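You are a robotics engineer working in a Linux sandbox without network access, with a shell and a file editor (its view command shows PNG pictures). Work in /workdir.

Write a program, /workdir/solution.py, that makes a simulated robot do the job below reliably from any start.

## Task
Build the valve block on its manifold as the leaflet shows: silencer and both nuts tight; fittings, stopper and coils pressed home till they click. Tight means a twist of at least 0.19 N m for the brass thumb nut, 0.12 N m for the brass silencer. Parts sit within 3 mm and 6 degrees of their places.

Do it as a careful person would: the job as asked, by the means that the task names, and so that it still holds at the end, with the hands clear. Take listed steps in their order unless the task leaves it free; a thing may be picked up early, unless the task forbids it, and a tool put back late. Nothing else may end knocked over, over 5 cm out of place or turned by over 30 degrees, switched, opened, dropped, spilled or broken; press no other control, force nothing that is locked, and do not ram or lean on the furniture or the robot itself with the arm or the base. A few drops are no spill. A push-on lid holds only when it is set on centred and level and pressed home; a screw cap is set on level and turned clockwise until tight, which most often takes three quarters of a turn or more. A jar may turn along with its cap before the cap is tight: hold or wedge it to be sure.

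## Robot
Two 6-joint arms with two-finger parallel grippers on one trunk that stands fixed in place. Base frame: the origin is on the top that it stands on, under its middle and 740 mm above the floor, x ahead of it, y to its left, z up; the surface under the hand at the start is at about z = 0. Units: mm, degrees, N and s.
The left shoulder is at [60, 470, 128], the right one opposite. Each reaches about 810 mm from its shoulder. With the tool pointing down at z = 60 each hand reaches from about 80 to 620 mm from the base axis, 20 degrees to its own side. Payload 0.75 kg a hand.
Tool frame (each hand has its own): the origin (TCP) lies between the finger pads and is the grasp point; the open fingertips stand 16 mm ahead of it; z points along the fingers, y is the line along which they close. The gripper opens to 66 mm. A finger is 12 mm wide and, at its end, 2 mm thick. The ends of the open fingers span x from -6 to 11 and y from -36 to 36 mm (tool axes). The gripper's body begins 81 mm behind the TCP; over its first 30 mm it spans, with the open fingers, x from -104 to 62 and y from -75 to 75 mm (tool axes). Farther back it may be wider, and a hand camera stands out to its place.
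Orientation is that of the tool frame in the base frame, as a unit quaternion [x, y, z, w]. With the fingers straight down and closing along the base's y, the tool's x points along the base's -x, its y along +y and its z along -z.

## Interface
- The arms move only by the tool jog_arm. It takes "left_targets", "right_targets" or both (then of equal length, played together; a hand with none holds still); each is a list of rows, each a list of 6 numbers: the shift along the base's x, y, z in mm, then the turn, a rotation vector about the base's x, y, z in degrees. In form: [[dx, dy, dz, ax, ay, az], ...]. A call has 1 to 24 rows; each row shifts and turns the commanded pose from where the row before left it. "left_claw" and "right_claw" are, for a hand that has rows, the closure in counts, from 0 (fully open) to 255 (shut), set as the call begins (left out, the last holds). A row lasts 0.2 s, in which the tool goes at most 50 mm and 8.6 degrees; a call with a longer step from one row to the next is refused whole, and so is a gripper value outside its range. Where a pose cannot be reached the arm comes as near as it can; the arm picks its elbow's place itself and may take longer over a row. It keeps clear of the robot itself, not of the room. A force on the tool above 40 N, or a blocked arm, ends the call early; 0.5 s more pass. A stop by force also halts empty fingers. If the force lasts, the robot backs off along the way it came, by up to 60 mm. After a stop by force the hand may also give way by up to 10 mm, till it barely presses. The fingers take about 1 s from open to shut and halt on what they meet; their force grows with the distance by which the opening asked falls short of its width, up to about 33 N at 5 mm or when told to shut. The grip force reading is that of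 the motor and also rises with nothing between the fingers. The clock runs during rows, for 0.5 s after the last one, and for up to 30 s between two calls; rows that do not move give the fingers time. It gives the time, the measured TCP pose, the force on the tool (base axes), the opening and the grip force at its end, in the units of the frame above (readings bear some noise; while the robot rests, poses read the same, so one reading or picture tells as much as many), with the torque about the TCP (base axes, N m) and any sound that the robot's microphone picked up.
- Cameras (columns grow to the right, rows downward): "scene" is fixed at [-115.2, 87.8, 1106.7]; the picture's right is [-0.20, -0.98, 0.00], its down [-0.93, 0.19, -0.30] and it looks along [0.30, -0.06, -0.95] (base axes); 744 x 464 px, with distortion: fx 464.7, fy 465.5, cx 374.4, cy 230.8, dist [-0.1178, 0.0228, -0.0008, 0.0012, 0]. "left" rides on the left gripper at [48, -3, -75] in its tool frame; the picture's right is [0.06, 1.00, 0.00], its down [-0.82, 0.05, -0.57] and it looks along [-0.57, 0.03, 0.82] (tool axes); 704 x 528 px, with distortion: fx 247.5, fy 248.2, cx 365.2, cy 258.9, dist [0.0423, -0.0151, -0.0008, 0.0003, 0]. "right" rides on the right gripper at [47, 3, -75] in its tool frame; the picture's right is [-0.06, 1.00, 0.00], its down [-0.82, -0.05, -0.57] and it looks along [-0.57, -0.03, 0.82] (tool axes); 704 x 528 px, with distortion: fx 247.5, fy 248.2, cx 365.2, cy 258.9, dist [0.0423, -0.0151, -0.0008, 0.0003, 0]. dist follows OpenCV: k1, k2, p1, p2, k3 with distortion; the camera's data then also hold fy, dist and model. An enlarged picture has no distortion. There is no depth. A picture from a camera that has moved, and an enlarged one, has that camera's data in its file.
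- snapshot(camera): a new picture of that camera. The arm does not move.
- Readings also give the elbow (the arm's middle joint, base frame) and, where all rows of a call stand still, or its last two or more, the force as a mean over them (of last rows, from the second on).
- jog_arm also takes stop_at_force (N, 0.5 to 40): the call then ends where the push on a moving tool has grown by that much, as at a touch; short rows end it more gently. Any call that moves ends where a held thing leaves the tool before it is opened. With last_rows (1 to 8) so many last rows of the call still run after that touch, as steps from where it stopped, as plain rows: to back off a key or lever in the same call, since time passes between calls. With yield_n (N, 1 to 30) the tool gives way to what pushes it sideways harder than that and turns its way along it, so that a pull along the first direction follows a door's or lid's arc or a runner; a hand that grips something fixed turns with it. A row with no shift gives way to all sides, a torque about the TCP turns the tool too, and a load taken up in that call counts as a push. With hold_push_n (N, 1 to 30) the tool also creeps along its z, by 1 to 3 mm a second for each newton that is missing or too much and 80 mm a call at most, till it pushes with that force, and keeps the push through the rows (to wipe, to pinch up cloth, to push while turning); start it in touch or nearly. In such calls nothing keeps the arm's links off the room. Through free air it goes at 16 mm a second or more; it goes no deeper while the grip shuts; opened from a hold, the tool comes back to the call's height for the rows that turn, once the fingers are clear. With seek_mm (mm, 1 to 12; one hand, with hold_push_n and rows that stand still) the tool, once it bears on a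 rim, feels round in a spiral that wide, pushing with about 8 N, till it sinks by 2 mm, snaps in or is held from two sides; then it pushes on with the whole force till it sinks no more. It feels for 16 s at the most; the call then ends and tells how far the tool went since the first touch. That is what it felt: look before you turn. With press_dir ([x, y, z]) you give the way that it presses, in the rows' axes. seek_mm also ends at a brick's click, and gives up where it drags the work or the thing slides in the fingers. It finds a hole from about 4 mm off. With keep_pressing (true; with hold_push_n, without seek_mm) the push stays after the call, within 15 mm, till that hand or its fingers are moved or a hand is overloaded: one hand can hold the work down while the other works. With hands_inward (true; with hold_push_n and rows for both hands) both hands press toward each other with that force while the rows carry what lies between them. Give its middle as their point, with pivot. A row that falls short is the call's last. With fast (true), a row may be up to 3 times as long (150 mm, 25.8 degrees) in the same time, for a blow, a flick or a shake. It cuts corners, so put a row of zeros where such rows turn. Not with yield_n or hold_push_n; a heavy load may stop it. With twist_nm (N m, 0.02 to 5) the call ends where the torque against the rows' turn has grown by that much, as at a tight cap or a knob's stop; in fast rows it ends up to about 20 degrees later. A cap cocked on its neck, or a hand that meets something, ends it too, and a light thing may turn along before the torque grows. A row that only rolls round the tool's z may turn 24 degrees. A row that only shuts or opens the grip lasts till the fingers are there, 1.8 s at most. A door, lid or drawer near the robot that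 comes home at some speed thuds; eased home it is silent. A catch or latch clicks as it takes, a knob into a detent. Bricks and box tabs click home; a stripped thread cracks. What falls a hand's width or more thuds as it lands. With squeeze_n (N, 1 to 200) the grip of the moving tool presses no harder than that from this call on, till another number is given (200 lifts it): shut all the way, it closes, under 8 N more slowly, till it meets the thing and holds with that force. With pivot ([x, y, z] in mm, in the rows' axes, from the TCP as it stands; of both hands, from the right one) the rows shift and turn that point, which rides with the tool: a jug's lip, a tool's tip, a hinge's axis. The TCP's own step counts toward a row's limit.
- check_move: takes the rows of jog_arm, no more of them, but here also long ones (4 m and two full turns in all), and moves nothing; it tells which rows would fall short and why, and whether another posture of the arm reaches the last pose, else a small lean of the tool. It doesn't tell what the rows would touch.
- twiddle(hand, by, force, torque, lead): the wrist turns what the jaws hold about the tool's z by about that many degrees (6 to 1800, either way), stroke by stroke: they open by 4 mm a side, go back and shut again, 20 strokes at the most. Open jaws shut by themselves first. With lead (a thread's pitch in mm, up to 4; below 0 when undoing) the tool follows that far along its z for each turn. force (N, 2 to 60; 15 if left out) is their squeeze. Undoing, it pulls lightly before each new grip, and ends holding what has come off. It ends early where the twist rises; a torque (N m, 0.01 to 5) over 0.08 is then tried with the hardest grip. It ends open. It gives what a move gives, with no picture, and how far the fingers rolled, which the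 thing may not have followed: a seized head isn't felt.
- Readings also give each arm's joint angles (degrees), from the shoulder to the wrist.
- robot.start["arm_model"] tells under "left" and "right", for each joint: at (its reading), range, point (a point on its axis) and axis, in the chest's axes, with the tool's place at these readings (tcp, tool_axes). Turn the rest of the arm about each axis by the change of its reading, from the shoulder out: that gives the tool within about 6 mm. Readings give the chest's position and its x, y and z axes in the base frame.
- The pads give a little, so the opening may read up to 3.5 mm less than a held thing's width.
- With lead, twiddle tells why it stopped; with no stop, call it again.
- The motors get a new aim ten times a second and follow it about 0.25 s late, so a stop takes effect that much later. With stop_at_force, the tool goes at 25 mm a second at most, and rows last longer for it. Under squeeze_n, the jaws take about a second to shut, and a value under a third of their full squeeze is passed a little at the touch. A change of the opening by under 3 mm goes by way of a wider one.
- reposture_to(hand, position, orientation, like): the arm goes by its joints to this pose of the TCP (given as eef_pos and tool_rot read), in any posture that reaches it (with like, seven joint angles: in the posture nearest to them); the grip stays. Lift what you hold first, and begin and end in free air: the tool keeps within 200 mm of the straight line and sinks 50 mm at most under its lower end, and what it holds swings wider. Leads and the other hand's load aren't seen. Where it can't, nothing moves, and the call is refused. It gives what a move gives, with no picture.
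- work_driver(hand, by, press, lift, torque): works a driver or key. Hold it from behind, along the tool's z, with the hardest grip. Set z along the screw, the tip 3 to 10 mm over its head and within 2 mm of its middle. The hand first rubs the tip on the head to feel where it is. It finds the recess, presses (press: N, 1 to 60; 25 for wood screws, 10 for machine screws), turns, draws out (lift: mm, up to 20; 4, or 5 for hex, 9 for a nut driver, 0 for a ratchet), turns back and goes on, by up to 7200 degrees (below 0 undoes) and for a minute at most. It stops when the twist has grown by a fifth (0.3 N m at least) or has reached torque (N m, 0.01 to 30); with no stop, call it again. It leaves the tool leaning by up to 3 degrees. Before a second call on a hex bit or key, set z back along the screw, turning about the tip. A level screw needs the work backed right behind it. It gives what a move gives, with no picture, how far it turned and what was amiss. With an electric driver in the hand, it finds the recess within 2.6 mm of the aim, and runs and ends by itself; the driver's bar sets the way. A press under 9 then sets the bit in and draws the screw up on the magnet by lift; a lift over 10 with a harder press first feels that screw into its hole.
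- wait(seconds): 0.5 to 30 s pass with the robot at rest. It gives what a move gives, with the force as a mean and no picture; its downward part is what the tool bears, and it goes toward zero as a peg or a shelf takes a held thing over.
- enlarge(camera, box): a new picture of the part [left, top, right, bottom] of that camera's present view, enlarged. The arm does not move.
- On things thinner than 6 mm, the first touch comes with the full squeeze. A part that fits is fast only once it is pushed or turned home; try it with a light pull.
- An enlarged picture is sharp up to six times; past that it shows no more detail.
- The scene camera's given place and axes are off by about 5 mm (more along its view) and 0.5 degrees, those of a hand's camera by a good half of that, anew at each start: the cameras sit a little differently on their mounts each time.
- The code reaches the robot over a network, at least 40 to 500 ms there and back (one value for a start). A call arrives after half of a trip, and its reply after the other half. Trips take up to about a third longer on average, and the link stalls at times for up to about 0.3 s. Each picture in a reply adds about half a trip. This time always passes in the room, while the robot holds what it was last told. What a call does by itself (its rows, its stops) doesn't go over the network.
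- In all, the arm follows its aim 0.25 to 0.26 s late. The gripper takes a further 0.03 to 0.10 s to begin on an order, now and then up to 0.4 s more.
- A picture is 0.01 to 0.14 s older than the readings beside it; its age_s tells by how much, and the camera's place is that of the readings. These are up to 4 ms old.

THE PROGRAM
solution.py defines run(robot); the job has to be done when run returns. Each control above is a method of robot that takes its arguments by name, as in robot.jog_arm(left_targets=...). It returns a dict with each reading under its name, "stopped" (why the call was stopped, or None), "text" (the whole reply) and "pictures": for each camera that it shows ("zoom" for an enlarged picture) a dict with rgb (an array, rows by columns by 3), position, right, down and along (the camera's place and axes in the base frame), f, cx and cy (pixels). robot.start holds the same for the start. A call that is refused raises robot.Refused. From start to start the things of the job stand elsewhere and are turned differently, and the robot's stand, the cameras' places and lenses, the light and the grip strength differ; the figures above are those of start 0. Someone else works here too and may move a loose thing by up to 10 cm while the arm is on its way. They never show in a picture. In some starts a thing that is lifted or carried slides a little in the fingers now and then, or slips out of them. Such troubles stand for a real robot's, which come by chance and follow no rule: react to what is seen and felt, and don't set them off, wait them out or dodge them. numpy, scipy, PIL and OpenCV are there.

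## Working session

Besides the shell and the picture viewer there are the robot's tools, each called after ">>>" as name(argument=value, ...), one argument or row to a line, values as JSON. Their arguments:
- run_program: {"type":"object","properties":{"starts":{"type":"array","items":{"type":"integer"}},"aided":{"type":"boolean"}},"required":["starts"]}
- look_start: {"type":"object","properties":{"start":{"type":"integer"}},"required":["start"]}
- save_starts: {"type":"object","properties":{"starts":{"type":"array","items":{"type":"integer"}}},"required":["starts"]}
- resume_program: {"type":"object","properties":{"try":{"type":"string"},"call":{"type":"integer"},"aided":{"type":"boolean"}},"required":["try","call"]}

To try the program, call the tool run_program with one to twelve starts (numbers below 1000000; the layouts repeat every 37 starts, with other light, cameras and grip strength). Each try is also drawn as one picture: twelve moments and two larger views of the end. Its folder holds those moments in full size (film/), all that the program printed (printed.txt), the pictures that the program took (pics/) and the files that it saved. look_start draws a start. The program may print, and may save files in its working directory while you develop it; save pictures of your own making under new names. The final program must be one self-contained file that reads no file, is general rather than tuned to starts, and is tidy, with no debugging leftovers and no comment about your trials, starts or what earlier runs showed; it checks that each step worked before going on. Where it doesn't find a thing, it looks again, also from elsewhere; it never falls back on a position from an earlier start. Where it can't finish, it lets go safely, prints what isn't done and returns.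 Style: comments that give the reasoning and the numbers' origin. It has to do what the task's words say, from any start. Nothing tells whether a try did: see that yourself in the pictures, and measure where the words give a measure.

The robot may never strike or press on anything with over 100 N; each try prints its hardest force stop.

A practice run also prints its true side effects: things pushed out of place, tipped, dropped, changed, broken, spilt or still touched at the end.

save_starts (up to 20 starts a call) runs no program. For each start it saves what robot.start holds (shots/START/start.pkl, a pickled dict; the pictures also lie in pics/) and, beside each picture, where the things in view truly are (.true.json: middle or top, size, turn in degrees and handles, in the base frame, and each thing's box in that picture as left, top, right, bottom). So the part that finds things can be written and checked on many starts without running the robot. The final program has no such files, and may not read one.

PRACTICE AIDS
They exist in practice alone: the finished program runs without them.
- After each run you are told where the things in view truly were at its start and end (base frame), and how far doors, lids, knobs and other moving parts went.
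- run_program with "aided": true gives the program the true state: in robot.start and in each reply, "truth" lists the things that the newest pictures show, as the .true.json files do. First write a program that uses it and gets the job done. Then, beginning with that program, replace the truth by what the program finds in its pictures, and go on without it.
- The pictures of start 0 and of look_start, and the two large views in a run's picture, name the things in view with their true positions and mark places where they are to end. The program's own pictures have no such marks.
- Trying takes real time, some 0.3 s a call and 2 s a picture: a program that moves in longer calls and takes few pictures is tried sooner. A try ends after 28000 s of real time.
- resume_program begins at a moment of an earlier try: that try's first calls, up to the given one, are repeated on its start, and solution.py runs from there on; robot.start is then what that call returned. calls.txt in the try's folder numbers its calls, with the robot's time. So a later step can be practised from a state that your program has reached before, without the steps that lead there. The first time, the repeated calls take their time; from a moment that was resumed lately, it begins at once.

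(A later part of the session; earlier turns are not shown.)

```bash
cd /workdir && cat src/c_shapes.py src/d_vision.py
```

```text
# ----------------------------------------------------------------------------------------------
# Shapes, as unions of convex solids. Sizes were measured in enlarged pictures.
# ----------------------------------------------------------------------------------------------

def ring(radius, z, count, x=0.0, y=0.0):
    a = (np.arange(count) + 0.5) * 2 * np.pi / count
    return np.c_[x + radius * np.cos(a), y + radius * np.sin(a), np.full(count, float(z))]


def ring_edge(radius, z, spacing, x=0.0, y=0.0):
    """Points of a level circle, and its direction at each."""
    points = ring(radius, z, max(10, int(2 * np.pi * radius / spacing)), x, y)
    return points, np.cross(EZ, unit(points - (x, y, z)))


def straight_edge(a, b, spacing):
    count = max(2, int(norm(b - a) / spacing))
    return a + (b - a) * (np.arange(count)[:, None] + 0.5) / count, np.tile(unit(b - a), (count, 1))


class Solid:
    """A convex solid, kept as its corners and its faces' planes."""

    def __init__(self, corners, colour=None):
        self.corners, self.colour = np.array(corners, float), colour
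        self.planes = np.unique(ConvexHull(self.corners).equations.round(5), axis=0)
        self.middle, self.low, self.high = self.corners.mean(0), self.corners.min(0), self.corners.max(0)
        self.radius = np.linalg.norm(self.corners - self.middle, axis=1).max()

    def distance(self, points):
        """How far points lie outside (exact before a face, too small before an edge)."""
        return (points @ self.planes[:, :3].T + self.planes[:, 3]).max(-1)

    def hides(self, points, eye, grow):
        """Whether the solid, grown by so much, lies between each point and the eye."""
        start = points @ self.planes[:, :3].T + self.planes[:, 3] - grow
        rate = self.planes[:, :3] @ eye + self.planes[:, 3] - grow - start
        cut = -start / np.where(abs(rate) < 1e-9, 1e-9, rate)
        enter = np.where(rate < 0, cut, 0).max(1, initial=0)
        leave = np.where(rate >= 0, cut, 1).min(1, initial=1)
        return enter < leave

    def edges(self, eye, spacing):
        return []


class Box(Solid):
    def __init__(self, x, y, z, colour=None):
        super().__init__(list(itertools.product(x, y, z)), colour)
        self.ends = np.array([x, y, z], float)

    def edges(self, eye, spacing):
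        facing = np.c_[eye < self.ends[:, 0], eye > self.ends[:, 1]]
        found = []
        for along, i, j in itertools.product(range(3), (0, 1), (0, 1)):
            first, second = (along + 1) % 3, (along + 2) % 3
            if facing[first, i] or facing[second, j]:
                ends = np.zeros((2, 3))
                ends[:, along], ends[:, first], ends[:, second] = self.ends[along], self.ends[first, i], self.ends[second, j]
                found.append(straight_edge(*ends, spacing))
        return found

    def surface(self, spacing):
        grid = np.stack(np.meshgrid(*[np.linspace(a, b, int((b - a) / spacing) + 2) for a, b in self.ends]), -1)
        grid = grid.reshape(-1, 3)
        return grid[self.distance(grid) > -1e-6]


class Round(Solid):
    """An upright cylinder or cone."""

    def __init__(self, radius, z, colour=None, top_radius=None, x=0.0, y=0.0):
        self.radii, self.z, self.at = (radius, top_radius or radius), z, (x, y)
        super().__init__(np.vstack([ring(r, h, 20, x, y) for r, h in zip(self.radii, z)]), colour)

    def edges(self, eye, spacing):
        found = [ring_edge(r, h, spacing, *self.at) for r, h in zip(self.radii, self.z)]
        # The sides' outline lies where a plane through the eye touches the cone.
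        away = eye[:2] - self.at
        widening = (self.radii[1] - self.radii[0]) / (self.z[1] - self.z[0])
        share = (self.radii[0] + widening * (eye[2] - self.z[0])) / max(norm(away), 1e-6)
        for sign in (-1, 1) if abs(share) < 0.9 else ():
            a = heading(away) * RAD + sign * np.arccos(share)
            ends = [vec(self.at[0] + r * np.cos(a), self.at[1] + r * np.sin(a), h) for r, h in zip(self.radii, self.z)]
            found.append(straight_edge(*ends, spacing))
        return found

    def surface(self, spacing):
        count = int((self.z[1] - self.z[0]) / spacing) + 2
        rings = [ring_edge(r, h, spacing, *self.at)[0]
                 for r, h in zip(np.linspace(*self.radii, count), np.linspace(*self.z, count))]
        return np.vstack(rings + [[[*self.at, h] for h in self.z]])


class Shape:
    """Solids and the circles (x, y, z, radius) that show on them. Upright, it stands on z = 0."""

    def __init__(self, solids, circles=(), spacing=4.0):
        self.solids, self.circles = solids, circles
        self.corners = np.vstack([s.corners for s in solids])
        self.middle = (self.corners.min(0) + self.corners.max(0)) / 2
        self.radius = np.linalg.norm(self.corners - self.middle, axis=1).max()
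        self.height = self.corners[:, 2].max()
        self.skin = np.vstack([s.surface(spacing) for s in solids])

    def edges(self, eye, spacing):
        """Points and directions of the edges that an eye sees, all in the shape's own frame."""
        found = [edge for solid in self.solids for edge in solid.edges(eye, spacing)]
        found += [ring_edge(r, z, spacing * 0.7, x, y) for x, y, z, r in self.circles]
        points, directions = (np.vstack(part) for part in zip(*found))
        seen = ~np.any([solid.hides(points, eye, -0.2) for solid in self.solids], 0)
        return points[seen], directions[seen]


# The manifold's frame has its origin on the top face, in the middle of the rows of ports.
DECK = 25.0  # height of that face over the table
STATIONS = (63.0, 21.0, -21.0, -63.0)  # y of the four valves, from the left
FRONT = -48.0  # x of the holes for silencer, fittings and stopper
EXHAUST = 102.0  # y of the silencer's hole
POSTS = ((-10.0, 100.0), (-10.0, -100.0))
STEM = 16.0  # x of a valve's stem
MANIFOLD_FACE = Shape([Box((-66, 36), (-118, 118), (-DECK, 0))],
                      [(x, y, 0, 3.25) for x in (-9, 0, 9) for y in STATIONS]
                      + [(FRONT, y, 0, 4.05) for y in STATIONS] + [(FRONT, EXHAUST, 0, 5.1)], 6.0)
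MANIFOLD_PINS = Shape([Round(2.5, (0, 15), x=x, y=y) for x in (-20, 20) for y in STATIONS]
                      + [Round(r, z, x=x, y=y) for x, y in POSTS for r, z in ((7, (0, 36)), (2.9, (36, 59.5)))], spacing=3.0)
MANIFOLD_TABS = [Box((-27, -3), y, (-DECK, 8 - DECK)) for y in ((118, 138), (-138, -118))]
MANIFOLD = Shape(MANIFOLD_FACE.solids + MANIFOLD_PINS.solids + MANIFOLD_TABS, MANIFOLD_FACE.circles, 3.0)
MANIFOLD_MARKS = Shape(MANIFOLD_FACE.solids + MANIFOLD_PINS.solids, MANIFOLD_FACE.circles)
MAST = Shape([Round(58, (0, 95)), Round(32, (95, 520))], spacing=10.0)
ARM_BASE = Shape([Round(112, (0, 24)), Round(92, (24, 150))], spacing=10.0)


class Kind:
    """A kind of part.

    grips lists how fingers can take it: the heading of the closing axis, the width across that,
    the spots that the pads may lie on, and the lowest height for the fingertips.
    turns are the turns about its upright axis that leave it the same.
    """

    def __init__(self, name, shape, grips, turns):
        self.name, self.shape, self.grips, self.turns = name, shape, grips, turns
        self.round = len(turns) > 2


def valve(name, colour):
    solids = [Box((-28, 28), (-11, 11), (0, 10), "steel"), Box((-28, 28), (-11, 11), (10, 28), colour)]
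    stem = [Round(4.5, (28, 45), "steel", x=STEM), Round(4.5, (45, 46), "steel", 3.5, STEM)] * (colour != "white")
    grips = [(0, 22, [(x, 0, 21) for x in (0, -12, 12)], 12), (90, 56, [(0, 0, 21)], 12)]
    return Kind(name, Shape(solids + stem), grips, (0,) if stem else (0, 180))


def turned_part(name, solids, circles, width, height, lowest):
    return Kind(name, Shape(solids, circles, 3.0), [(0, width, [(0, 0, height)], lowest)], range(0, 360, 15))


SILENCER = turned_part("silencer", [Round(4.9, (0, 8), "brass"), Round(11.8, (8, 22), "brass"),
                                    Round(10, (22, 42), "bronze", 8), Round(8, (42, 44), "bronze", 6)], (), 23.6, 18, 11)
FITTING = turned_part("fitting", [Round(3.9, (0, 10), "steel"), Round(7.5, (10, 16), "steel"), Round(7.5, (16, 32), "blue")],
                      [(0, 0, 32, 2.9)], 15, 25, 17.5)
STOPPER = turned_part("stopper", [Round(3.9, (0, 10), "red"), Round(8, (10, 26.5), "red"), Round(8, (26.5, 28), "red", 6.5)],
                      (), 16, 20, 12.5)
NUT = turned_part("thumb nut", [Round(7, (0, 6), "brass"), Round(13, (6, 18), "brass")], [(0, 0, 18, 3.3)], 26, 13, 7)
COIL = turned_part("coil", [Round(11, (0, 24), "black"), Round(4, (24, 25), "red")], (), 22, 16, 8)
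SEAL = Kind("seal", Shape([Box((-28, 28), (-11, 11), (0, 8), "orange")], [(x, 0, 8, 3.1) for x in (-20, -9, 0, 9, 20)]),
            [(0, 22, [(x, 0, 5.5) for x in (0, -10, 10, -18, 18)], 1.5), (90, 56, [(0, 0, 5.5)], 1.5)], (0, 180))
STRAP = Kind("strap", Shape([Box((-9, 9), (-114, 114), (0, 10), "black")], [(0, y, 10, 3.4) for y in (-100, 100)]),
             [(90, 18, [(0, y, 7) for y in (0, -20, 20, -42, 42)], 2)], (0, 180))
VALVES = [valve(colour + " valve", colour) for colour in ("blue", "green", "yellow")] + [valve("blanking block", "white")]


def finger(side):
    """A finger's hull at zero opening: x from, x to, inner and outer y, for four heights z."""
    levels = ((TIP, -5, 7, 0, 2), (0, -11, 13, 1.3, 8.5), (-45, -31, 30, 5, 27), (-73, -33, 27, 6, 28))
    return Solid([(x, side * y, z) for z, x0, x1, y0, y1 in levels for x in (x0, x1) for y in (y0, y1)])


FINGERS = {side: finger(side) for side in (-1, 1)}
# The rest of the hand, with 5 mm to spare all round.
HAND_BODY = (Box((-45, 36), (-82, 82), (-107, -67)),  # the rail of the fingers
             Box((25, 68), (-17, 17), (-99, -66)),  # the hand's camera
             Box((-122, -35), (-37, 37), (-145, -86)),  # the bracket opposite
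             Box((-47, 45), (-45, 45), (-235, -100)))  # the wrist


def fingers_at(T, opening):
    return [(FINGERS[side], T @ pose((0, side * opening / 2, 0))) for side in FINGERS]


# ----------------------------------------------------------------------------------------------
# Pictures, and fitting a known shape to the edges in one
# ----------------------------------------------------------------------------------------------

class View:
    """A picture with its lens and the best guess T at its camera's true pose."""

    def __init__(self, picture, T=None):
        self.rgb = picture["rgb"]
        self.size = np.array(self.rgb.shape[1::-1])
        self.focal = vec(picture["f"], picture.get("fy", picture["f"]))
        self.centre = vec(picture["cx"], picture["cy"])
        self.dist = np.array(picture.get("dist", np.zeros(5)), float)
        self.T = camera_pose(picture) if T is None else T
        self.smooth = cv2.GaussianBlur(self.rgb.astype(np.float32), (0, 0), 0.7)
        self.blockers = []  # (solid, pose) of what rides in front of the camera

    def project(self, points):
        local = carry(inv(self.T), points)
        depth = np.maximum(local[..., 2], 1.0)
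        x, y = local[..., 0] / depth, local[..., 1] / depth
        k1, k2, p1, p2, k3 = self.dist
        r2 = np.minimum(x * x + y * y, 3.5)  # past the picture's corners the polynomial turns back
        gain = 1 + r2 * (k1 + r2 * (k2 + r2 * k3))
        bent = np.stack([x * gain + 2 * p1 * x * y + p2 * (r2 + 2 * x * x),
                         y * gain + p1 * (r2 + 2 * y * y) + 2 * p2 * x * y], -1)
        return bent * self.focal + self.centre

    def rays(self, pixels):
        flat = (np.asarray(pixels, float).reshape(-1, 1, 2) - self.centre) / self.focal
        flat = cv2.undistortPointsIter(flat, np.eye(3), self.dist, None, None, (3, 20, 1e-7))[:, 0]
        return np.c_[flat, np.ones(len(flat))] @ self.T[:3, :3].T

    def on_level(self, pixels, z):
        rays = self.rays(pixels)
        return self.T[:3, 3] + rays * (z - self.T[2, 3]) / np.minimum(rays[:, 2:], -1e-3)

    def scale_at(self, point):
        """Pixels to the millimetre."""
        return self.focal[0] / max(carry(inv(self.T), point)[2], 1.0)

    def inside(self, pixels, border=0):
        return ((pixels >= border) & (pixels <= self.size - 1 - border)).all(-1)

    def hidden(self, points, blockers, grow):
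        covered = np.zeros(len(points), bool)
        for solid, T in blockers:
            back = inv(T)
            covered |= solid.hides(carry(back, points), carry(back, self.T[:3, 3]), grow)
        return covered

    def cover(self, bodies, grow=0.0):
        """The pixels that these (solid, pose) pairs fill, each grown by so many millimetres."""
        mask = np.zeros(self.size[::-1], np.uint8)
        for solid, T in bodies:
            polygon = self.silhouette(solid, T)
            if polygon is not None:
                cv2.fillPoly(mask, [np.rint(polygon * 16).astype(np.int32)], 1, cv2.LINE_8, 4)
                width = int(2 * grow * self.scale_at(carry(T, solid.middle)))
                if width:
                    cv2.polylines(mask, [np.rint(polygon).astype(np.int32)], True, 1, min(width, 60))
        return mask > 0

    def silhouette(self, solid, T):
        """A solid's outline in pixels, with its sides bent as the lens bends them."""
        local = carry(inv(self.T) @ T, solid.corners)
        ahead, behind = local[local[:, 2] > 5], local[local[:, 2] <= 5]
        if not len(ahead):
            return None
        if len(behind):
            share = (ahead[:, None, 2:] - 5) / (ahead[:, None, 2:] - behind[None, :, 2:])
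            ahead = np.vstack([ahead, (ahead[:, None] + share * (behind[None] - ahead[:, None])).reshape(-1, 3)])
        hull = cv2.convexHull((ahead[:, :2] / ahead[:, 2:]).astype(np.float32))[:, 0]
        if self.dist.any():
            shares = np.linspace(0, 1, int(np.clip(8 * np.ptp(hull), 1, 24)), endpoint=False)[:, None]
            hull = (hull[:, None] + (np.roll(hull, -1, 0) - hull)[:, None] * shares).reshape(-1, 2)
        return np.clip(self.project(carry(self.T, np.c_[hull, np.ones(len(hull))] * 100)), -30000, 30000)

    def sample(self, pixels):
        pixels = pixels.astype(np.float32)
        return cv2.remap(self.smooth, pixels[..., 0], pixels[..., 1], cv2.INTER_LINEAR, borderMode=cv2.BORDER_REPLICATE)

    def contrast(self, pixels, normals, offsets):
        """The change of colour per pixel along each normal, at the given even offsets."""
        step = offsets[1] - offsets[0]
        wide = np.r_[offsets[0] - step, offsets, offsets[-1] + step]
        spots = pixels[:, None] + normals[:, None] * wide[:, None]
        along = normals[:, None, ::-1] * (-1.5, 1.5)  # a mean along the edge quiets the grain
        colours = (self.sample(spots - along) + self.sample(spots) + self.sample(spots + along)) / 3
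        return np.linalg.norm(colours[:, 2:] - colours[:, :-2], axis=-1) / (2 * step)


class Fit:
    """The pose at which a shape's edges lie best on a picture's.

    spread gives how far the guess may be off, along and about the axes of the frame pivot, which
    rides with the shape. A random search picks the right edges; least squares then polish.
    T is the result, support the share of the visible edges found, and sharpness the inverse
    covariance that the picture alone gives, in the pivot's frame.
    """

    def __init__(self, view, shape, guess, spread, blockers=(), pivot=None, grow=0.7):
        self.view, self.shape, self.grow = view, shape, grow
        self.blockers = list(view.blockers) + list(blockers)
        self.pivot = pose(shape.middle) if pivot is None else pivot
        self.guess, self.spread = guess, np.maximum(np.array(spread, float), 1e-4)
        self.spacing = max(5 / view.scale_at(carry(guess, shape.middle)), shape.radius / 45)
        self.T, self.support, self.count, self.sharpness = guess, 0.0, 0, np.zeros((6, 6))
        change = np.zeros(6)
        if len(self.outline(change)[0]) < 15:
            return
        change = self.search(self.search(change, self.spread), self.spread / 4)
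        for window in (3.0, 2.0, 1.5, 1.5):
            change = self.polish(change, window)
        self.change, self.T = change, self.placed(change)

    def placed(self, change):
        return altered(self.guess @ self.pivot, change) @ inv(self.pivot)

    def outline(self, change):
        """Pixels and normals of the visible edges, and how they move along those with the pose."""
        view, T = self.view, self.placed(change)
        points, directions = self.shape.edges(carry(inv(T), view.T[:3, 3]), self.spacing)
        world = carry(T, points)
        keep = view.inside(view.project(world), 4) & ~view.hidden(world, self.blockers, self.grow)
        points, directions, pixels = points[keep], directions[keep], view.project(world[keep])
        normals = unit(view.project(carry(T, points + 0.05 * directions)) - pixels)[:, ::-1] * (1, -1)
        slopes = [((view.project(carry(self.placed(change + 0.01 * e), points)) - pixels) * normals).sum(1) / 0.01
                  for e in np.eye(6)]
        return pixels, normals, np.transpose(slopes)

    def search(self, change, spread):
        pixels, normals, slopes = self.outline(change)
        if len(pixels) < 15:
            return change
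        swings = np.linalg.norm(slopes * spread, axis=1)
        reach = int(np.clip(2.8 * swings.max(), 4, 90))
        strength = np.tanh(self.view.contrast(pixels, normals, np.arange(-reach, reach + 1.0)) / 9)
        rows, random = np.arange(len(pixels)), np.random.default_rng(0)
        best, width = np.zeros((1, 6)), 1.2
        for _ in range(7):  # the fittest poses breed, in ever smaller steps
            blur = 1 + 2 * int(np.median(swings) * width / 6)
            table = cv2.blur(maximum_filter1d(strength, blur, axis=1), (max(3, blur), 1))
            trials = best[random.integers(len(best), size=700)] + random.normal(size=(700, 6)) * spread * width
            trials[:len(best)] = best
            columns = np.clip(np.rint(trials @ slopes.T).astype(int) + reach, 0, 2 * reach)
            score = table[rows, columns].mean(1) - 0.004 * (((change + trials) / self.spread) ** 2).sum(1)
            best, width = trials[np.argsort(-score)[:12]], width * 0.55
        return change + best[0]

    def polish(self, change, window):
        pixels, normals, slopes = self.outline(change)
        self.count = len(pixels)
        if self.count < 15:
            return change
        offsets = np.arange(-window - 1, window + 1.01, 0.5)
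        strength = self.view.contrast(pixels, normals, offsets)
        rows, peak = np.arange(self.count), 2 + strength[:, 2:-2].argmax(1)
        before, top, after = (strength[rows, peak + k] for k in (-2, 0, 2))
        found = (top > 3.0) & (top >= np.maximum(before, after))
        miss = offsets[peak] + np.clip(0.5 * (before - after) / np.minimum(before - 2 * top + after, -1e-3), -0.5, 0.5)
        step, trust = np.zeros(6), found * np.tanh(top / 12)
        for _ in range(4):
            weight = trust / (1 + ((miss - slopes @ step) / (window / 3)) ** 2)
            self.sharpness = slopes.T @ (slopes * weight[:, None])  # as if each point were good to 1 px
            step = np.linalg.solve(self.sharpness + np.diag(self.spread ** -2),
                                   slopes.T @ (weight * miss) - change / self.spread ** 2)
        self.good = found & (abs(miss - slopes @ step) < 1.0)
        self.support, self.pixels = self.good.mean(), pixels
        return change + step


def facing(view, T, point):
    """A frame at a point of the body at T (in the body's axes), its z along the line of sight."""
    sight = unit(point - carry(inv(T), view.T[:3, 3]))
    return pose(point, swing(-EZ, sight) @ DOWN)


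class TopView:
    """A picture redrawn as a map of the level z; seen tells which cells the picture covers."""

    def __init__(self, view, z, xs, ys, cell):
        self.corner, self.cell, self.z = vec(xs[0], ys[0]), cell, z
        x, y = np.meshgrid(np.arange(*xs, cell), np.arange(*ys, cell), indexing="ij")
        points = np.stack([x, y, np.full(x.shape, z)], -1)
        pixels = view.project(points)
        self.grey = view.sample(pixels).mean(-1)
        spots = np.clip(np.rint(pixels), 0, view.size - 1).astype(int)
        self.seen = view.inside(pixels) & ~view.cover(view.blockers, 3.0)[spots[..., 1], spots[..., 0]]

    def matches(self, draw, size, yaws, scales):
        """(likeness, pose) of the best place for each turn of a pattern, the best first.

        draw(paint) lays the pattern down by calls of paint(polygon, brightness).
        """
        def relief(image, weight):
            around = cv2.GaussianBlur(image * weight, (0, 0), 8) / (cv2.GaussianBlur(weight, (0, 0), 8) + 1e-4)
            return cv2.GaussianBlur(np.tanh((image - around) / 25) * weight, (0, 0), 1.2)

        half, found = int(size / 2 / self.cell), []
        image = np.pad(relief(self.grey, self.seen.astype(np.float32)), half)
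        for yaw, scale in itertools.product(yaws, scales):
            canvas = np.zeros((2 * half + 1,) * 2, np.uint8) + 128

            def paint(polygon, brightness):
                spots = (polygon @ rot(EZ * yaw).T)[:, 1::-1] * scale / self.cell + half
                cv2.fillConvexPoly(canvas, np.rint(spots * 16).astype(np.int32), 128 + brightness, cv2.LINE_AA, 4)

            draw(paint)
            pattern = relief(canvas.astype(np.float32), np.ones(canvas.shape, np.float32))
            likeness = cv2.matchTemplate(image, pattern, cv2.TM_CCORR) / (pattern ** 2).sum()
            at = np.unravel_index(likeness.argmax(), likeness.shape)
            found.append((likeness.max(), pose((*(self.corner + vec(*at) * self.cell), self.z), rot(EZ * yaw))))
        return sorted(found, key=lambda match: -match[0])


def find_manifold(view):
    """The best fit of the manifold in a picture whose camera's pose may be degrees off."""
    def draw(paint):
        paint(MANIFOLD_FACE.solids[0].corners[[1, 3, 7, 5]], 25)
        for x, y, _, radius in MANIFOLD_FACE.circles:
            paint(ring(radius, 0, 10, x, y), -70 if x > FRONT else -10)

    matches = TopView(view, DECK, (100, 620), (-330, 330), 2.0).matches(draw, 300, range(-32, 33, 4), (0.95, 1.0, 1.05))
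    fits = [Fit(view, MANIFOLD_FACE, T, (3, 3, 14, 3.5, 3.5, 2.5), [(s, T) for s in MANIFOLD_PINS.solids],
                facing(view, T, vec(-15, 0, 0)), 2.0) for _, T in matches[:4]]
    return max(fits, key=lambda fit: fit.support * min(fit.count, 150))
```

```bash
cd /workdir && cat src/e_cell.py src/f_plan.py
```

```text
# ----------------------------------------------------------------------------------------------
# The work cell: what stands where, and how a hand gets about and looks
# ----------------------------------------------------------------------------------------------

class Thing:
    def __init__(self, name, shape, T):
        self.name, self.shape, self.T = name, shape, T

    def bodies(self):
        return [(solid, self.T) for solid in self.shape.solids]

    def middle(self):
        return carry(self.T, self.shape.middle)


class Part(Thing):
    """A loose part, until it has a seat."""

    def __init__(self, kind, T):
        super().__init__(kind.name, kind.shape, T)
        self.kind, self.seat = kind, None


class Room:
    """The things to keep clear of, as a cloud of points on their skins."""

    def __init__(self, things):
        self.clouds = [carry(thing.T, thing.shape.skin) for thing in things]
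        self.middles = np.array([thing.middle() for thing in things])
        self.radii = np.array([thing.shape.radius for thing in things])

    def clearance(self, T, opening, load=(), cap=30.0, floor=0.0):
        """The least gap, up to cap, round a hand at T and its load of (solid, pose in the tool).

        The table counts against the fingertips as if it lay lower by floor.
        """
        bodies = fingers_at(np.eye(4), opening) + [(box, np.eye(4)) for box in HAND_BODY] + list(load)
        lowest = [carry(T @ place, solid.corners)[:, 2].min() for solid, place in bodies]
        gap = min(cap, min(lowest[:2]) + floor, *lowest[2:])
        for solid, place in bodies:
            if gap <= -3:
                break
            at = T @ place
            near = np.linalg.norm(self.middles - carry(at, solid.middle), axis=1) < self.radii + solid.radius + gap
            if near.any():
                points = carry(inv(at), np.vstack([self.clouds[i] for i in np.flatnonzero(near)]))
                points = points[(abs(points - (solid.low + solid.high) / 2) < (solid.high - solid.low) / 2 + gap).all(1)]
                gap = min(gap, solid.distance(points).min(initial=gap))
        return gap


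class Cell:
    def __init__(self, robot):
        self.robot = robot
        self.arms = [Arm(robot, hand) for hand in ("left", "right")]
        self.things = [Thing("mast", MAST, np.eye(4))]
        self.things += [Thing("arm base", ARM_BASE, pose((*arm.chain.shoulder[:2], 0))) for arm in self.arms]
        self.manifold = None
        self.sightings = []

    def room(self, without=()):
        return Room([thing for thing in self.things if thing not in without])

    # Getting about

    def raised(self, arm, q, lift, pull):
        """q with the wrist so much higher and nearer to the shoulder, and the tool turned alike."""
        T, points, _ = arm.chain.forward(q)
        wrist = points[4] - arm.chain.shoulder
        height = wrist[2] + lift
        longest = arm.chain.upper + arm.chain.fore - 8
        radius = min(max(norm(wrist[:2]) - pull, min(norm(wrist[:2]), 260)), np.sqrt(max(longest ** 2 - height ** 2, 1)))
        found = arm.chain.solve(shifted(T, np.r_[unit(wrist[:2]) * radius, height] - wrist))
        return found if arm.margin(found) > 0 else q

    def route(self, arm, goal):
        """A path to the joint readings goal: the lowest of a few that keeps clear of everything."""
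        room, load = self.room([arm.held]), arm.load()

        def gap(q):
            return room.clearance(arm.true_pose(q), arm.opening, load)

        ends = [(arm.true_pose(q)[:3, 3], gap(q)) for q in (arm.q, goal)]

        def spare(q):  # the gap asked for grows with the distance from a tight start or goal
            here = arm.true_pose(q)[:3, 3]
            return gap(q) - min(25, *[0.8 * end - 1 + 0.15 * norm(here - point) for point, end in ends])

        best = (-np.inf, None)
        for lift, pull in ((0, 0), (40, 0), (80, 0), (0, 60), (50, 80), (130, 40), (100, 160), (160, 260)):
            stops = [arm.q, self.raised(arm, arm.q, lift, pull), self.raised(arm, goal, lift, pull), goal]
            worst = min(spare(q) for a, b in zip(stops, stops[1:]) for q in arm.sweep(a, b, 20))
            if worst > best[0]:
                best = (worst, stops)
            if worst >= 0:
                break
        if best[0] < -10:
            raise Trouble("no free way was found for the %s hand" % arm.hand)
        return [q for a, b in zip(best[1], best[1][1:]) for q in arm.sweep(a, b)]

    def travel(self, arm, goal):
        other = self.arms[arm is self.arms[0]]
        if other.true_pose()[1, 3] * other.side < 330:
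            self.park(other)
        self.go(arm, goal)

    def go(self, arm, goal):
        for _ in range(3):
            if arm.follow(self.route(arm, goal)):
                return
        raise Trouble("the %s arm was stopped on its way: %s" % (arm.hand, arm.reply["stopped"]))

    def park(self, arm):
        self.go(arm, arm.joints_for(pose(arm.chain.shoulder * (1, 1, 0) + (260, 0, 230), DOWN)))

    # Looking

    def look(self, arm, points=None, zoom=6.0):
        """A picture from the hand's camera; given points, the part of it that holds them."""
        box = None
        if points is not None:
            lens = View(self.robot.start["pictures"][arm.hand], arm.true_pose() @ arm.mount)
            pixels = np.clip(lens.project(points), 0, lens.size)
            size = lens.size * np.clip((np.ptp(pixels, axis=0) / lens.size).max(), 1 / zoom, 1)
            corner = np.clip((pixels.min(0) + pixels.max(0) - size) / 2, 0, lens.size - size)
            if size[0] < 0.8 * lens.size[0]:
                box = [int(v) for v in np.r_[corner, corner + size]]
        if box:
            picture = self.robot.enlarge(camera=arm.hand, box=box)["pictures"]["zoom"]
        else:
            picture = self.robot.snapshot(camera=arm.hand)["pictures"][arm.hand]
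        arm.read_camera(picture)
        view = View(picture, arm.true_pose() @ arm.mount)
        view.blockers = fingers_at(arm.true_pose(), arm.opening)
        return view

    def viewpoint(self, arm, target, distance, roll=0.0, lean=0.0, side=0.0):
        """Joint readings that show target just over the fingertips, or None.

        The hand is rolled from its arm's plane, and leans outward and sideways by about as much as
        asked: more outward where the arm is too short.
        """
        room, load = self.room([arm.held]), arm.load()
        outward = rot(EZ * heading(target - arm.chain.shoulder))
        sight = unit(vec(-0.15, 0, 1))
        for more, far in sorted(itertools.product((0, -10, 10, 20, 30, 40, 50), (0, 40, 80, 140)), key=lambda c: abs(c[0]) * 3 + c[1]):
            R = outward @ rot((side, -min(lean + more, 55), 0)) @ rot(EZ * roll) @ DOWN
            T = pose(target - R @ (sight * (distance + far) + arm.mount[:3, 3]), R)
            q = arm.joints_for(T)
            if arm.margin(q) > 5 and room.clearance(T, arm.opening, load) >= 28:
                return q
        return None

    # Calibration

    def find_manifold(self, arm):
        """Look for the manifold from high up, from one place after another."""
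        first = [self.manifold.middle()] if self.manifold else []
        for target in first + [vec(x, y * arm.side, DECK) for x, y in ((300, 0), (300, 130), (220, -100), (400, -100), (180, 100), (420, 120))]:
            goal = self.viewpoint(arm, target, 380, roll=-heading(target - arm.chain.shoulder))
            if goal is not None:
                self.travel(arm, goal)
                fit = find_manifold(self.look(arm))
                if fit.support > 0.7 and fit.count > 200:
                    return fit
        raise Trouble("the manifold was not found")

    def calibrate(self):
        """Find the joints' offsets, the cameras' mounts and the manifold from views of it."""
        for arm in self.arms:
            fit = self.find_manifold(arm)
            if not self.manifold:
                self.manifold = Thing("manifold", MANIFOLD, pose((*fit.T[:2, 3], DECK), rot(EZ * heading(fit.T[:3, 0]))))
                self.things.append(self.manifold)
            self.note_sighting(arm, fit)
            # Distance, roll, lean and side lean vary as widely as the job's own poses will.
            for distance, roll, lean, side in ((270, -10, 0, 0), (240, 100, 0, 0), (240, 50, 10, 22), (230, 0, 40, 0),
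                                               (380, -30, 45, 0), (250, -70, 10, -20), (230, 40, -10, 0)):
                target = carry(self.manifold.T, (-15, 35 * arm.side, 0))
                goal = self.viewpoint(arm, target, distance, roll * arm.side, lean, side * arm.side)
                if goal is None:
                    continue
                self.travel(arm, goal)
                view, M = self.look(arm, carry(self.manifold.T, MANIFOLD_FACE.corners * 1.25)), self.manifold.T
                fit = Fit(view, MANIFOLD_FACE, M, (7, 7, 7, 2, 2, 2), [(s, M) for s in MANIFOLD_PINS.solids],
                          facing(view, M, vec(-15, 0, 0)), 2.0)
                if fit.support > 0.65 and fit.count > 120:
                    self.note_sighting(arm, fit)
            if sum(seen[0] is arm for seen in self.sightings) < 4:
                raise Trouble("the %s camera saw the manifold too seldom to be trusted" % arm.hand)

    def note_sighting(self, arm, fit):
        """Add a view of the manifold, and fit everything to all views so far."""
        spread = np.linalg.inv(fit.sharpness + 1e-6 * np.eye(6)) + np.diag(vec(0.2, 0.2, 0.3, 0.06, 0.06, 0.05) ** 2)
        weight = np.linalg.inv(np.linalg.cholesky(spread))
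        self.sightings.append((arm, arm.q, inv(fit.view.T) @ fit.T @ fit.pivot, fit.pivot, weight))
        # Per arm: six offsets, and the mount's error as the task gives it; then the manifold's place.
        doubt = np.r_[np.tile(vec(2, 2, 2, 2.5, 2.5, 2.5, 3, 3, 3, 0.3, 0.3, 0.3), 2), 50, 50, 0.3, 10]

        def misfit(x):
            M = self.manifold.T @ pose(x[24:27], rot(EZ * x[27]))
            M[2, 3] = DECK + x[26]
            rows = []
            for who, q, seen, pivot, root in self.sightings:
                own = x[12 * self.arms.index(who):]
                camera = who.true_pose(q, own[:6]) @ altered(who.given_mount, own[6:12])
                miss = root @ change_between(camera @ seen, M @ pivot)
                rows.append(miss / (1 + miss @ miss / 40) ** 0.25)  # a bad view counts for less
            return np.r_[np.ravel(rows), x / doubt]

        guess = np.r_[np.ravel([np.r_[a.offset, change_between(a.given_mount, a.mount)] for a in self.arms]), np.zeros(4)]
        x = least_squares(misfit, guess, x_scale=doubt, method="lm", ftol=1e-3).x
        for who, own in zip(self.arms, x[:24].reshape(2, 12)):
            who.offset, who.mount = own[:6], altered(who.given_mount, own[6:])
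        self.manifold.T = self.manifold.T @ pose((x[24], x[25], 0), rot(EZ * x[27]))


# ----------------------------------------------------------------------------------------------
# Choosing a hand and a grasp
# ----------------------------------------------------------------------------------------------

class Grasp:
    """The tool's pose G in a part's frame, leaning by lean about the closing axis."""

    def __init__(self, G, width, lean, cost):
        self.G, self.width, self.lean, self.cost = G, width, lean, cost


def grasps_of(kind, leans=range(-55, 60, 5)):
    found = []
    for closing, width, spots, lowest in kind.grips:
        for spot, lean, flip in itertools.product(spots, leans, (0,) if len(kind.turns) > 1 else (0, 180)):
            R = rot(EZ * closing) @ rot(EY * lean) @ rot(EZ * flip) @ DOWN
            # The tips go up to 7 mm past the spot; their corners, 6 mm aside, stay above lowest.
            room = (spot[2] - lowest - 6 * abs(np.sin(lean * RAD))) / max(np.cos(lean * RAD), 0.3)
            deepest = float(np.clip(room, 1.0, 7.0))
            for past in {deepest, min(deepest, 3.0)}:
                cost = 0.12 * norm(spot[:2]) + 0.6 * (deepest - past) + 3 * (width > 50)
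                found.append(Grasp(pose(spot - R[:, 2] * (TIP - past), R), width, lean, cost))
    return found


def stances(kind, T):
    """The poses that are the same as T, for a part that looks alike when turned."""
    return [T @ pose(R=rot(EZ * turn)) for turn in kind.turns]


class Hold:
    """One way for an arm to have a grasp on a part at the pose T."""

    def __init__(self, arm, grasp, T, cost):
        self.arm, self.grasp, self.T, self.cost = arm, grasp, T, cost
        self.tool, self.opening = T @ grasp.G, grasp.width


def best_hold(arm, grasp, poses, room, rise, slacks):
    """The best of the poses for this grasp, or None.

    The hand must also reach a place so much higher, and have room to open by one of the slacks.
    """
    options = []
    for T in poses:
        tool = T @ grasp.G
        lean = angle_between(tool[:3, 2], -EZ)
        if lean > 58 or abs(tool[2, 1]) > 0.13 or norm(tool[:3, 3] - arm.chain.shoulder) > 790:
            continue
        low, high = arm.joints_for(tool), arm.joints_for(shifted(tool, EZ * rise))
        margin = min(arm.margin(low), arm.margin(high))
        if margin > 3:
            # With the camera on the high side it looks straight down and hardly sees what is below a part.
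            cost = lean * (0.3 if tool[2, 0] > 0 else 0.15) + (lean / 25) ** 2 + 25 / margin + abs(low[5]) / 90
            options.append(Hold(arm, grasp, T, cost))
    best = None
    for hold in sorted(options, key=lambda option: option.cost):
        if best and hold.cost >= best.cost:
            break
        openings = [min(grasp.width + 2 * slack, OPEN) for slack in slacks]
        gaps = [room.clearance(hold.tool, opening, cap=7.0, floor=6.0) for opening in openings]
        tight = [max(0, 7 - gap) ** 2 / 2.5 + 1.5 * k if gap > 1.5 else np.inf for k, gap in enumerate(gaps)]
        hold.cost, hold.opening, hold.gap = hold.cost + min(tight), openings[np.argmin(tight)], gaps[np.argmin(tight)]
        if hold.cost < (best.cost if best else np.inf):
            best = hold
    return best
```

```bash
cd /workdir && cat dev/x5.py dev/devtools.py dev/draw.py tools/build.py tools/mont.py dev/e17.py
```

```text
def run(robot):
    robot=Log(robot)
    try: body(robot)
    finally: robot.save()
NAMES={'orange seal plate':(SEAL,90),'blue valve':(VALVES[0],90),'green valve':(VALVES[1],90),'yellow valve':(VALVES[2],90),'white blanking block':(VALVES[3],90),'clamping strap':(STRAP,90),'black coil':(COIL,0),'brass thumb nut':(NUT,0),'blue air fitting':(FITTING,0)}
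def extra(r): return [l for l in r['text'].split('\n') if not l.startswith(('left_','right_','chest','time','left joints','right joints'))]
def body(robot):
    c=Cell(robot);truth=robot.start['truth']
    c.things.append(Thing('board',Shape([Box((545,700),(-160,300),(0,300))],spacing=15),np.eye(4)))
    c.calibrate();L,R=c.arms;M=c.manifold.T
    pickle.dump(dict(s=[(a.hand,)+tuple(r) for a,*r in c.sightings],M=c.manifold.T,arms={a.hand:(a.offset,a.mount) for a in c.arms}),open('cal.pkl','wb'))
    P=[Part(NAMES[t['name']][0],pose((*t['centre'][:2],0),rot(EZ*(t['yaw']+90)))) for t in truth]+[Part(SILENCER,pose((408,-263,0)))]
    c.things+=P+[Thing('rack',Shape([Box((260,298),(-292,-100),(0,15))]),np.eye(4))]
    for part,seat,entry,press in ((P[14],(FRONT,-21,-10),10,30),(P[16],(FRONT,EXHAUST,-8),8,0),(P[3],(0,21,0),16,5),(P[5],(0,21,8),8,5),(P[13],(-10,100,46),14,0),(P[10],(STEM,21,36),18,30),(P[0],(0,63,0),16,5)):
        try: do(c,part,M@pose(seat),entry,press)
        except Trouble as e: print('TROUBLE',e)
        robot.save()
def around(p,r): return p+np.array(list(itertools.product((-r,r),(-r,r),(-r/3,r/3))))
def do(c,part,S,entry,press):
    robot=c.robot;room=c.room([part]);t=time.process_time();best=None
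    for a in c.arms:
        for g in grasps_of(part.kind):
            if best and g.cost+abs(g.lean)*.3>best[0]: continue
            h1=best_hold(a,g,stances(part.kind,part.T),room,45,(8,5))
            h2=h1 and best_hold(a,g,stances(part.kind,S),room,entry+25,(3,))
            if h2 and (not best or g.cost+h1.cost+h2.cost<best[0]): best=(g.cost+h1.cost+h2.cost,h1,h2)
    if not best: raise Trouble('no plan '+part.name)
    _,h1,h2=best;a=h1.arm;g=h1.grasp
    print('==',part.name,a.hand,'cost %.1f lean %d w %d gaps %.1f %.1f cpu %.1f'%(best[0],g.lean,g.width,h1.gap,h2.gap,time.process_time()-t),g.G[:3,3],'call',len(robot.log))
    a.set_claw(66);c.travel(a,a.joints_for(shifted(h1.tool,EZ*45)))
    v=c.look(a,around(part.middle(),45));F=Fit(v,part.shape,h1.T,(2,2,1.5,.4,.4,.01 if part.kind.round else 2));print('fit',F.count,round(F.support,2),F.change)
    part.T=F.T;tool=F.T@g.G;a.set_claw(h1.opening)
    a.follow(a.line(shifted(tool,EZ*8),15));a.follow(a.line(tool,4));print('at',step_between(tool,a.true_pose()))
    a.grip(0,1);print('grip',a.opening,a.reply[a.hand+'_grip_force'],a.reply['time'])
    a.held,a.hold=part,inv(a.true_pose())@part.T
    a.follow(a.line(shifted(a.true_pose(),EZ*40),15))
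    c.travel(a,a.joints_for(shifted(h2.T@inv(a.hold),EZ*(entry+25))))
    v=c.look(a,np.vstack([around(S[:3,3]+EZ*entry,40),carry(a.true_pose()@a.hold,part.shape.corners)]));tl=a.true_pose()
    F=Fit(v,part.shape,tl@a.hold,(1.5,1.5,1.5,1,3,1.5),pivot=inv(a.hold)@pose((0,0,10)));print('in hand',F.count,round(F.support,2),F.change,a.opening,inv(tl)[:3]@np.r_[carry(F.T,part.shape.middle),1])
    a.hold=inv(tl)@F.T;M=c.manifold.T
    bl=[(s,F.T) for s in part.shape.solids]+[b for p in c.things if getattr(p,'seat',None) is not None for b in p.bodies()]
    Fm=Fit(v,MANIFOLD_MARKS,M,(1.5,1.5,1.5,.3,.3,.3),bl,pose((inv(M)@S)[:3,3]));print('manifold',Fm.count,round(Fm.support,2),Fm.change)
    goal=Fm.T@inv(M)@h2.T;tip=a.hold[:3,3]
    a.follow(a.line(shifted(goal@inv(a.hold),EZ*(entry+3.5)),8))
    def state(): return step_between(goal,a.true_pose()@a.hold)
    print('hover',state())
    for k in range(4):
        here=carry(a.true_pose(),tip);J=a.chain.jacobian(a.q+a.offset,here);miss=(goal[:3,3]+EZ*entry-here);miss=(miss-J[:3,1]*miss[2]/J[2,1])[:2]
        if norm(miss)<.4: break
        st=np.zeros(6);st[3:]=np.linalg.solve(np.vstack([J[:2,3:],J[5,3:]]),np.r_[miss,-state()[5]*(not part.kind.round)]);w=a.q+st
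        s=np.where(st>=0,1,-1)*vec(0,0,0,.25,.2,.3);a.send([a.rest_aim(w)+s*m*(-1)**i for i,m in enumerate(np.linspace(1.8,.5,8))]+[a.rest_aim(w)]);print(' trim',state())
    d=(state()[2]-entry+7)/-J[2,1];e=vec(0,1,0,0,0,0);base=a.rest_aim(a.q)+e*STICK
    a.send([base+e*d*f for f in (0,.2,.4,.6,.8,1,1)]);print('drop',state(),'entry',entry,a.force,extra(a.reply))
    if state()[2]>entry-3:
        Jw=np.linalg.inv(J[:2,3:5]);base=a.aim
        a.send([base+np.r_[0,0,0,Jw@(vec(np.cos(i*.9),np.sin(i*.9))*(1.5+i*.14)),0] for i in range(22)]+[base,base]);print('wiggle',state(),a.force,extra(a.reply))
    c.look(a,around(S[:3,3]+EZ*entry,35))
    if state()[2]<entry-3 and part.kind not in (NUT,):
        T=a.true_pose();a.follow(a.line(shifted(T,-EZ*state()[2]),3));print('down',state(),a.force,extra(a.reply))
    q0=a.q
    for f in range(5,max(press,5)+1,5):
        a.send([a.rest_aim(a.q)+a.push_aim(a.q,-EZ*f,carry(a.true_pose(),tip))+vec(0,.5,.4,0,0,0)]*2);print(' press',f,state(),a.force,a.opening,extra(a.reply))
        if 'click' in a.reply['text']: break
    a.send([a.rest_aim(a.q)+a.push_aim(a.q,-EZ*3,carry(a.true_pose(),tip)),a.rest_aim(a.q)]);print('relax',state(),a.force)
    if part.kind is NUT:
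        for k in range(3):
            t0=a.reply['time'];a.read(robot.twiddle(hand=a.hand,by=(60,360,1080)[k],lead=1.0,torque=0.25));a.find_aim();print('twiddle',a.reply['time']-t0,state(),a.q,a.opening,extra(a.reply))
    a.grip(g.width+6,2);part.T=a.true_pose()@a.hold;part.seat=S;a.held=None
    a.follow(a.line(shifted(a.true_pose(),EZ*45),12));a.grip(66,1)
    v=c.look(a,around(S[:3,3]+EZ*entry,40));F=Fit(v,part.shape,goal,(1.5,1.5,4,1,1,1));print('seated',F.count,round(F.support,2),F.change,'t',a.reply['time']);part.T=F.T
import pickle, time
np.set_printoptions(suppress=True,linewidth=200,precision=2)
class Log:
    def __init__(s,robot): s.r=robot; s.log=[('start',{},s.slim(robot.start))]; s.start=robot.start; s.Refused=robot.Refused
    def slim(s,r):
        r=dict(r); r['pictures']={c:{k:v for k,v in p.items() if k!='rgb'} for c,p in r['pictures'].items()}; return r
    def __getattr__(s,n):
        def f(**k):
            r=getattr(s.r,n)(**k); s.log.append((n,k,s.slim(r))); return r
        return f
    def save(s): pickle.dump(s.log,open('log.pkl','wb'))
from lib import *
import json,pickle,glob
np.set_printoptions(suppress=True,linewidth=200,precision=2)
def load(f):
    p=json.load(open(f[:-4]+'.json')); p['rgb']=cv2.imread(f)[...,::-1].copy(); return p
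def overlay(im,view,shape,T,col=(0,255,0),s=1,blockers=()):
    pts,_=shape.edges(carry(inv(T),view.T[:3,3]),3/view.scale_at(carry(T,shape.middle)))
    W=carry(T,pts);W=W[~view.hidden(W,list(view.blockers)+list(blockers),0)]
    for u,v in view.project(W):
        if 0<=u<view.size[0] and 0<=v<view.size[1]: cv2.circle(im,(int(((u+.5)*s-.5)*16),int(((v+.5)*s-.5)*16)),8,col,-1,cv2.LINE_AA,4)
    return im
def save(im,f='/tmp/m.png'): cv2.imwrite(f,im[...,::-1])
def grid(ims,cols):
    H=max(i.shape[0] for i in ims);W=max(i.shape[1] for i in ims);m=np.zeros((H*(-(-len(ims)//cols)),W*cols,3),np.uint8)
    for k,i in enumerate(ims): m[k//cols*H:k//cols*H+i.shape[0],k%cols*W:k%cols*W+i.shape[1]]=i
    return m
class Run:
    """calibrated views of a logged run"""
    def __init__(s,d):
        s.d=d='/workdir/runs/'+d+'/';s.log=pickle.load(open(d+'log.pkl','rb'));s.start=s.log[0][2]
        s.cal=pickle.load(open(d+'cal.pkl','rb'));s.M=s.cal['M'];s.A={h:Arm(s,h) for h in ('left','right')}
        for h,a in s.A.items(): a.offset,a.mount=s.cal['arms'][h]
        s.pics=[];last=s.start
        for i,(n,k,r) in enumerate(s.log):
            if 'left_opening' in r: last=r
            if n in('snapshot','enlarge') and k['camera']!='scene': s.pics.append((i,k['camera'],last[k['camera']+'_opening'],list(r['pictures'])[0]))
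        fs=sorted(f for f in glob.glob(d+'pics/*.png') if '000_' not in f and 'scene' not in f)
        s.files=fs
    def view(s,j):
        i,h,o,c=s.pics[j];a=s.A[h];p=load(s.files[j]);a.read_camera(p);v=View(p,a.true_pose()@a.mount);v.blockers=fingers_at(a.true_pose(),o);v.hand=h;v.tool=a.true_pose();return v
import glob,sys
src=''.join(open(f).read() for f in sorted(glob.glob('/workdir/src/*.py')))
open('/workdir/dev/lib.py','w').write(src)
if len(sys.argv)>1 and sys.argv[1]=='final': open('/workdir/solution.py','w').write(src)
elif len(sys.argv)>1: open('/workdir/solution.py','w').write(src+'\n\n'+open('/workdir/dev/devtools.py').read()+'\n\n'+open(sys.argv[1]).read())
import sys
from PIL import Image, ImageDraw
def mont(files,out,cols=2,scale=1.0,label=True):
    ims=[Image.open(f).convert('RGB') for f in files]
    ims=[i.resize((int(i.width*scale),int(i.height*scale)),Image.LANCZOS) for i in ims]
    W=max(i.width for i in ims);H=max(i.height for i in ims)
    rows=(len(ims)+cols-1)//cols
    m=Image.new('RGB',(W*cols,H*rows))
    d=ImageDraw.Draw(m)
    for k,i in enumerate(ims):
        m.paste(i,((k%cols)*W,(k//cols)*H))
        if label: d.text(((k%cols)*W+2,(k//cols)*H+2),files[k].split('/')[-1][:-4],fill=(255,0,255))
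    m.save(out)
if __name__=='__main__':
    mont(sys.argv[4:],sys.argv[1],int(sys.argv[2]),float(sys.argv[3]))
from draw import *
import sys
R=Run(sys.argv[1]);ims=[];a,b=int(sys.argv[2]),int(sys.argv[3]);sc=float(sys.argv[4]) if len(sys.argv)>4 else .66
for j in range(a,min(b,len(R.pics))):
    im=R.view(j).rgb.copy();cv2.putText(im,'%d c%d'%(j,R.pics[j][0]),(5,40),0,1.2,(255,0,0),3)
    ims.append(cv2.resize(im,None,fx=sc,fy=sc,interpolation=cv2.INTER_AREA))
save(grid(ims,int(1900/704/sc)))
```

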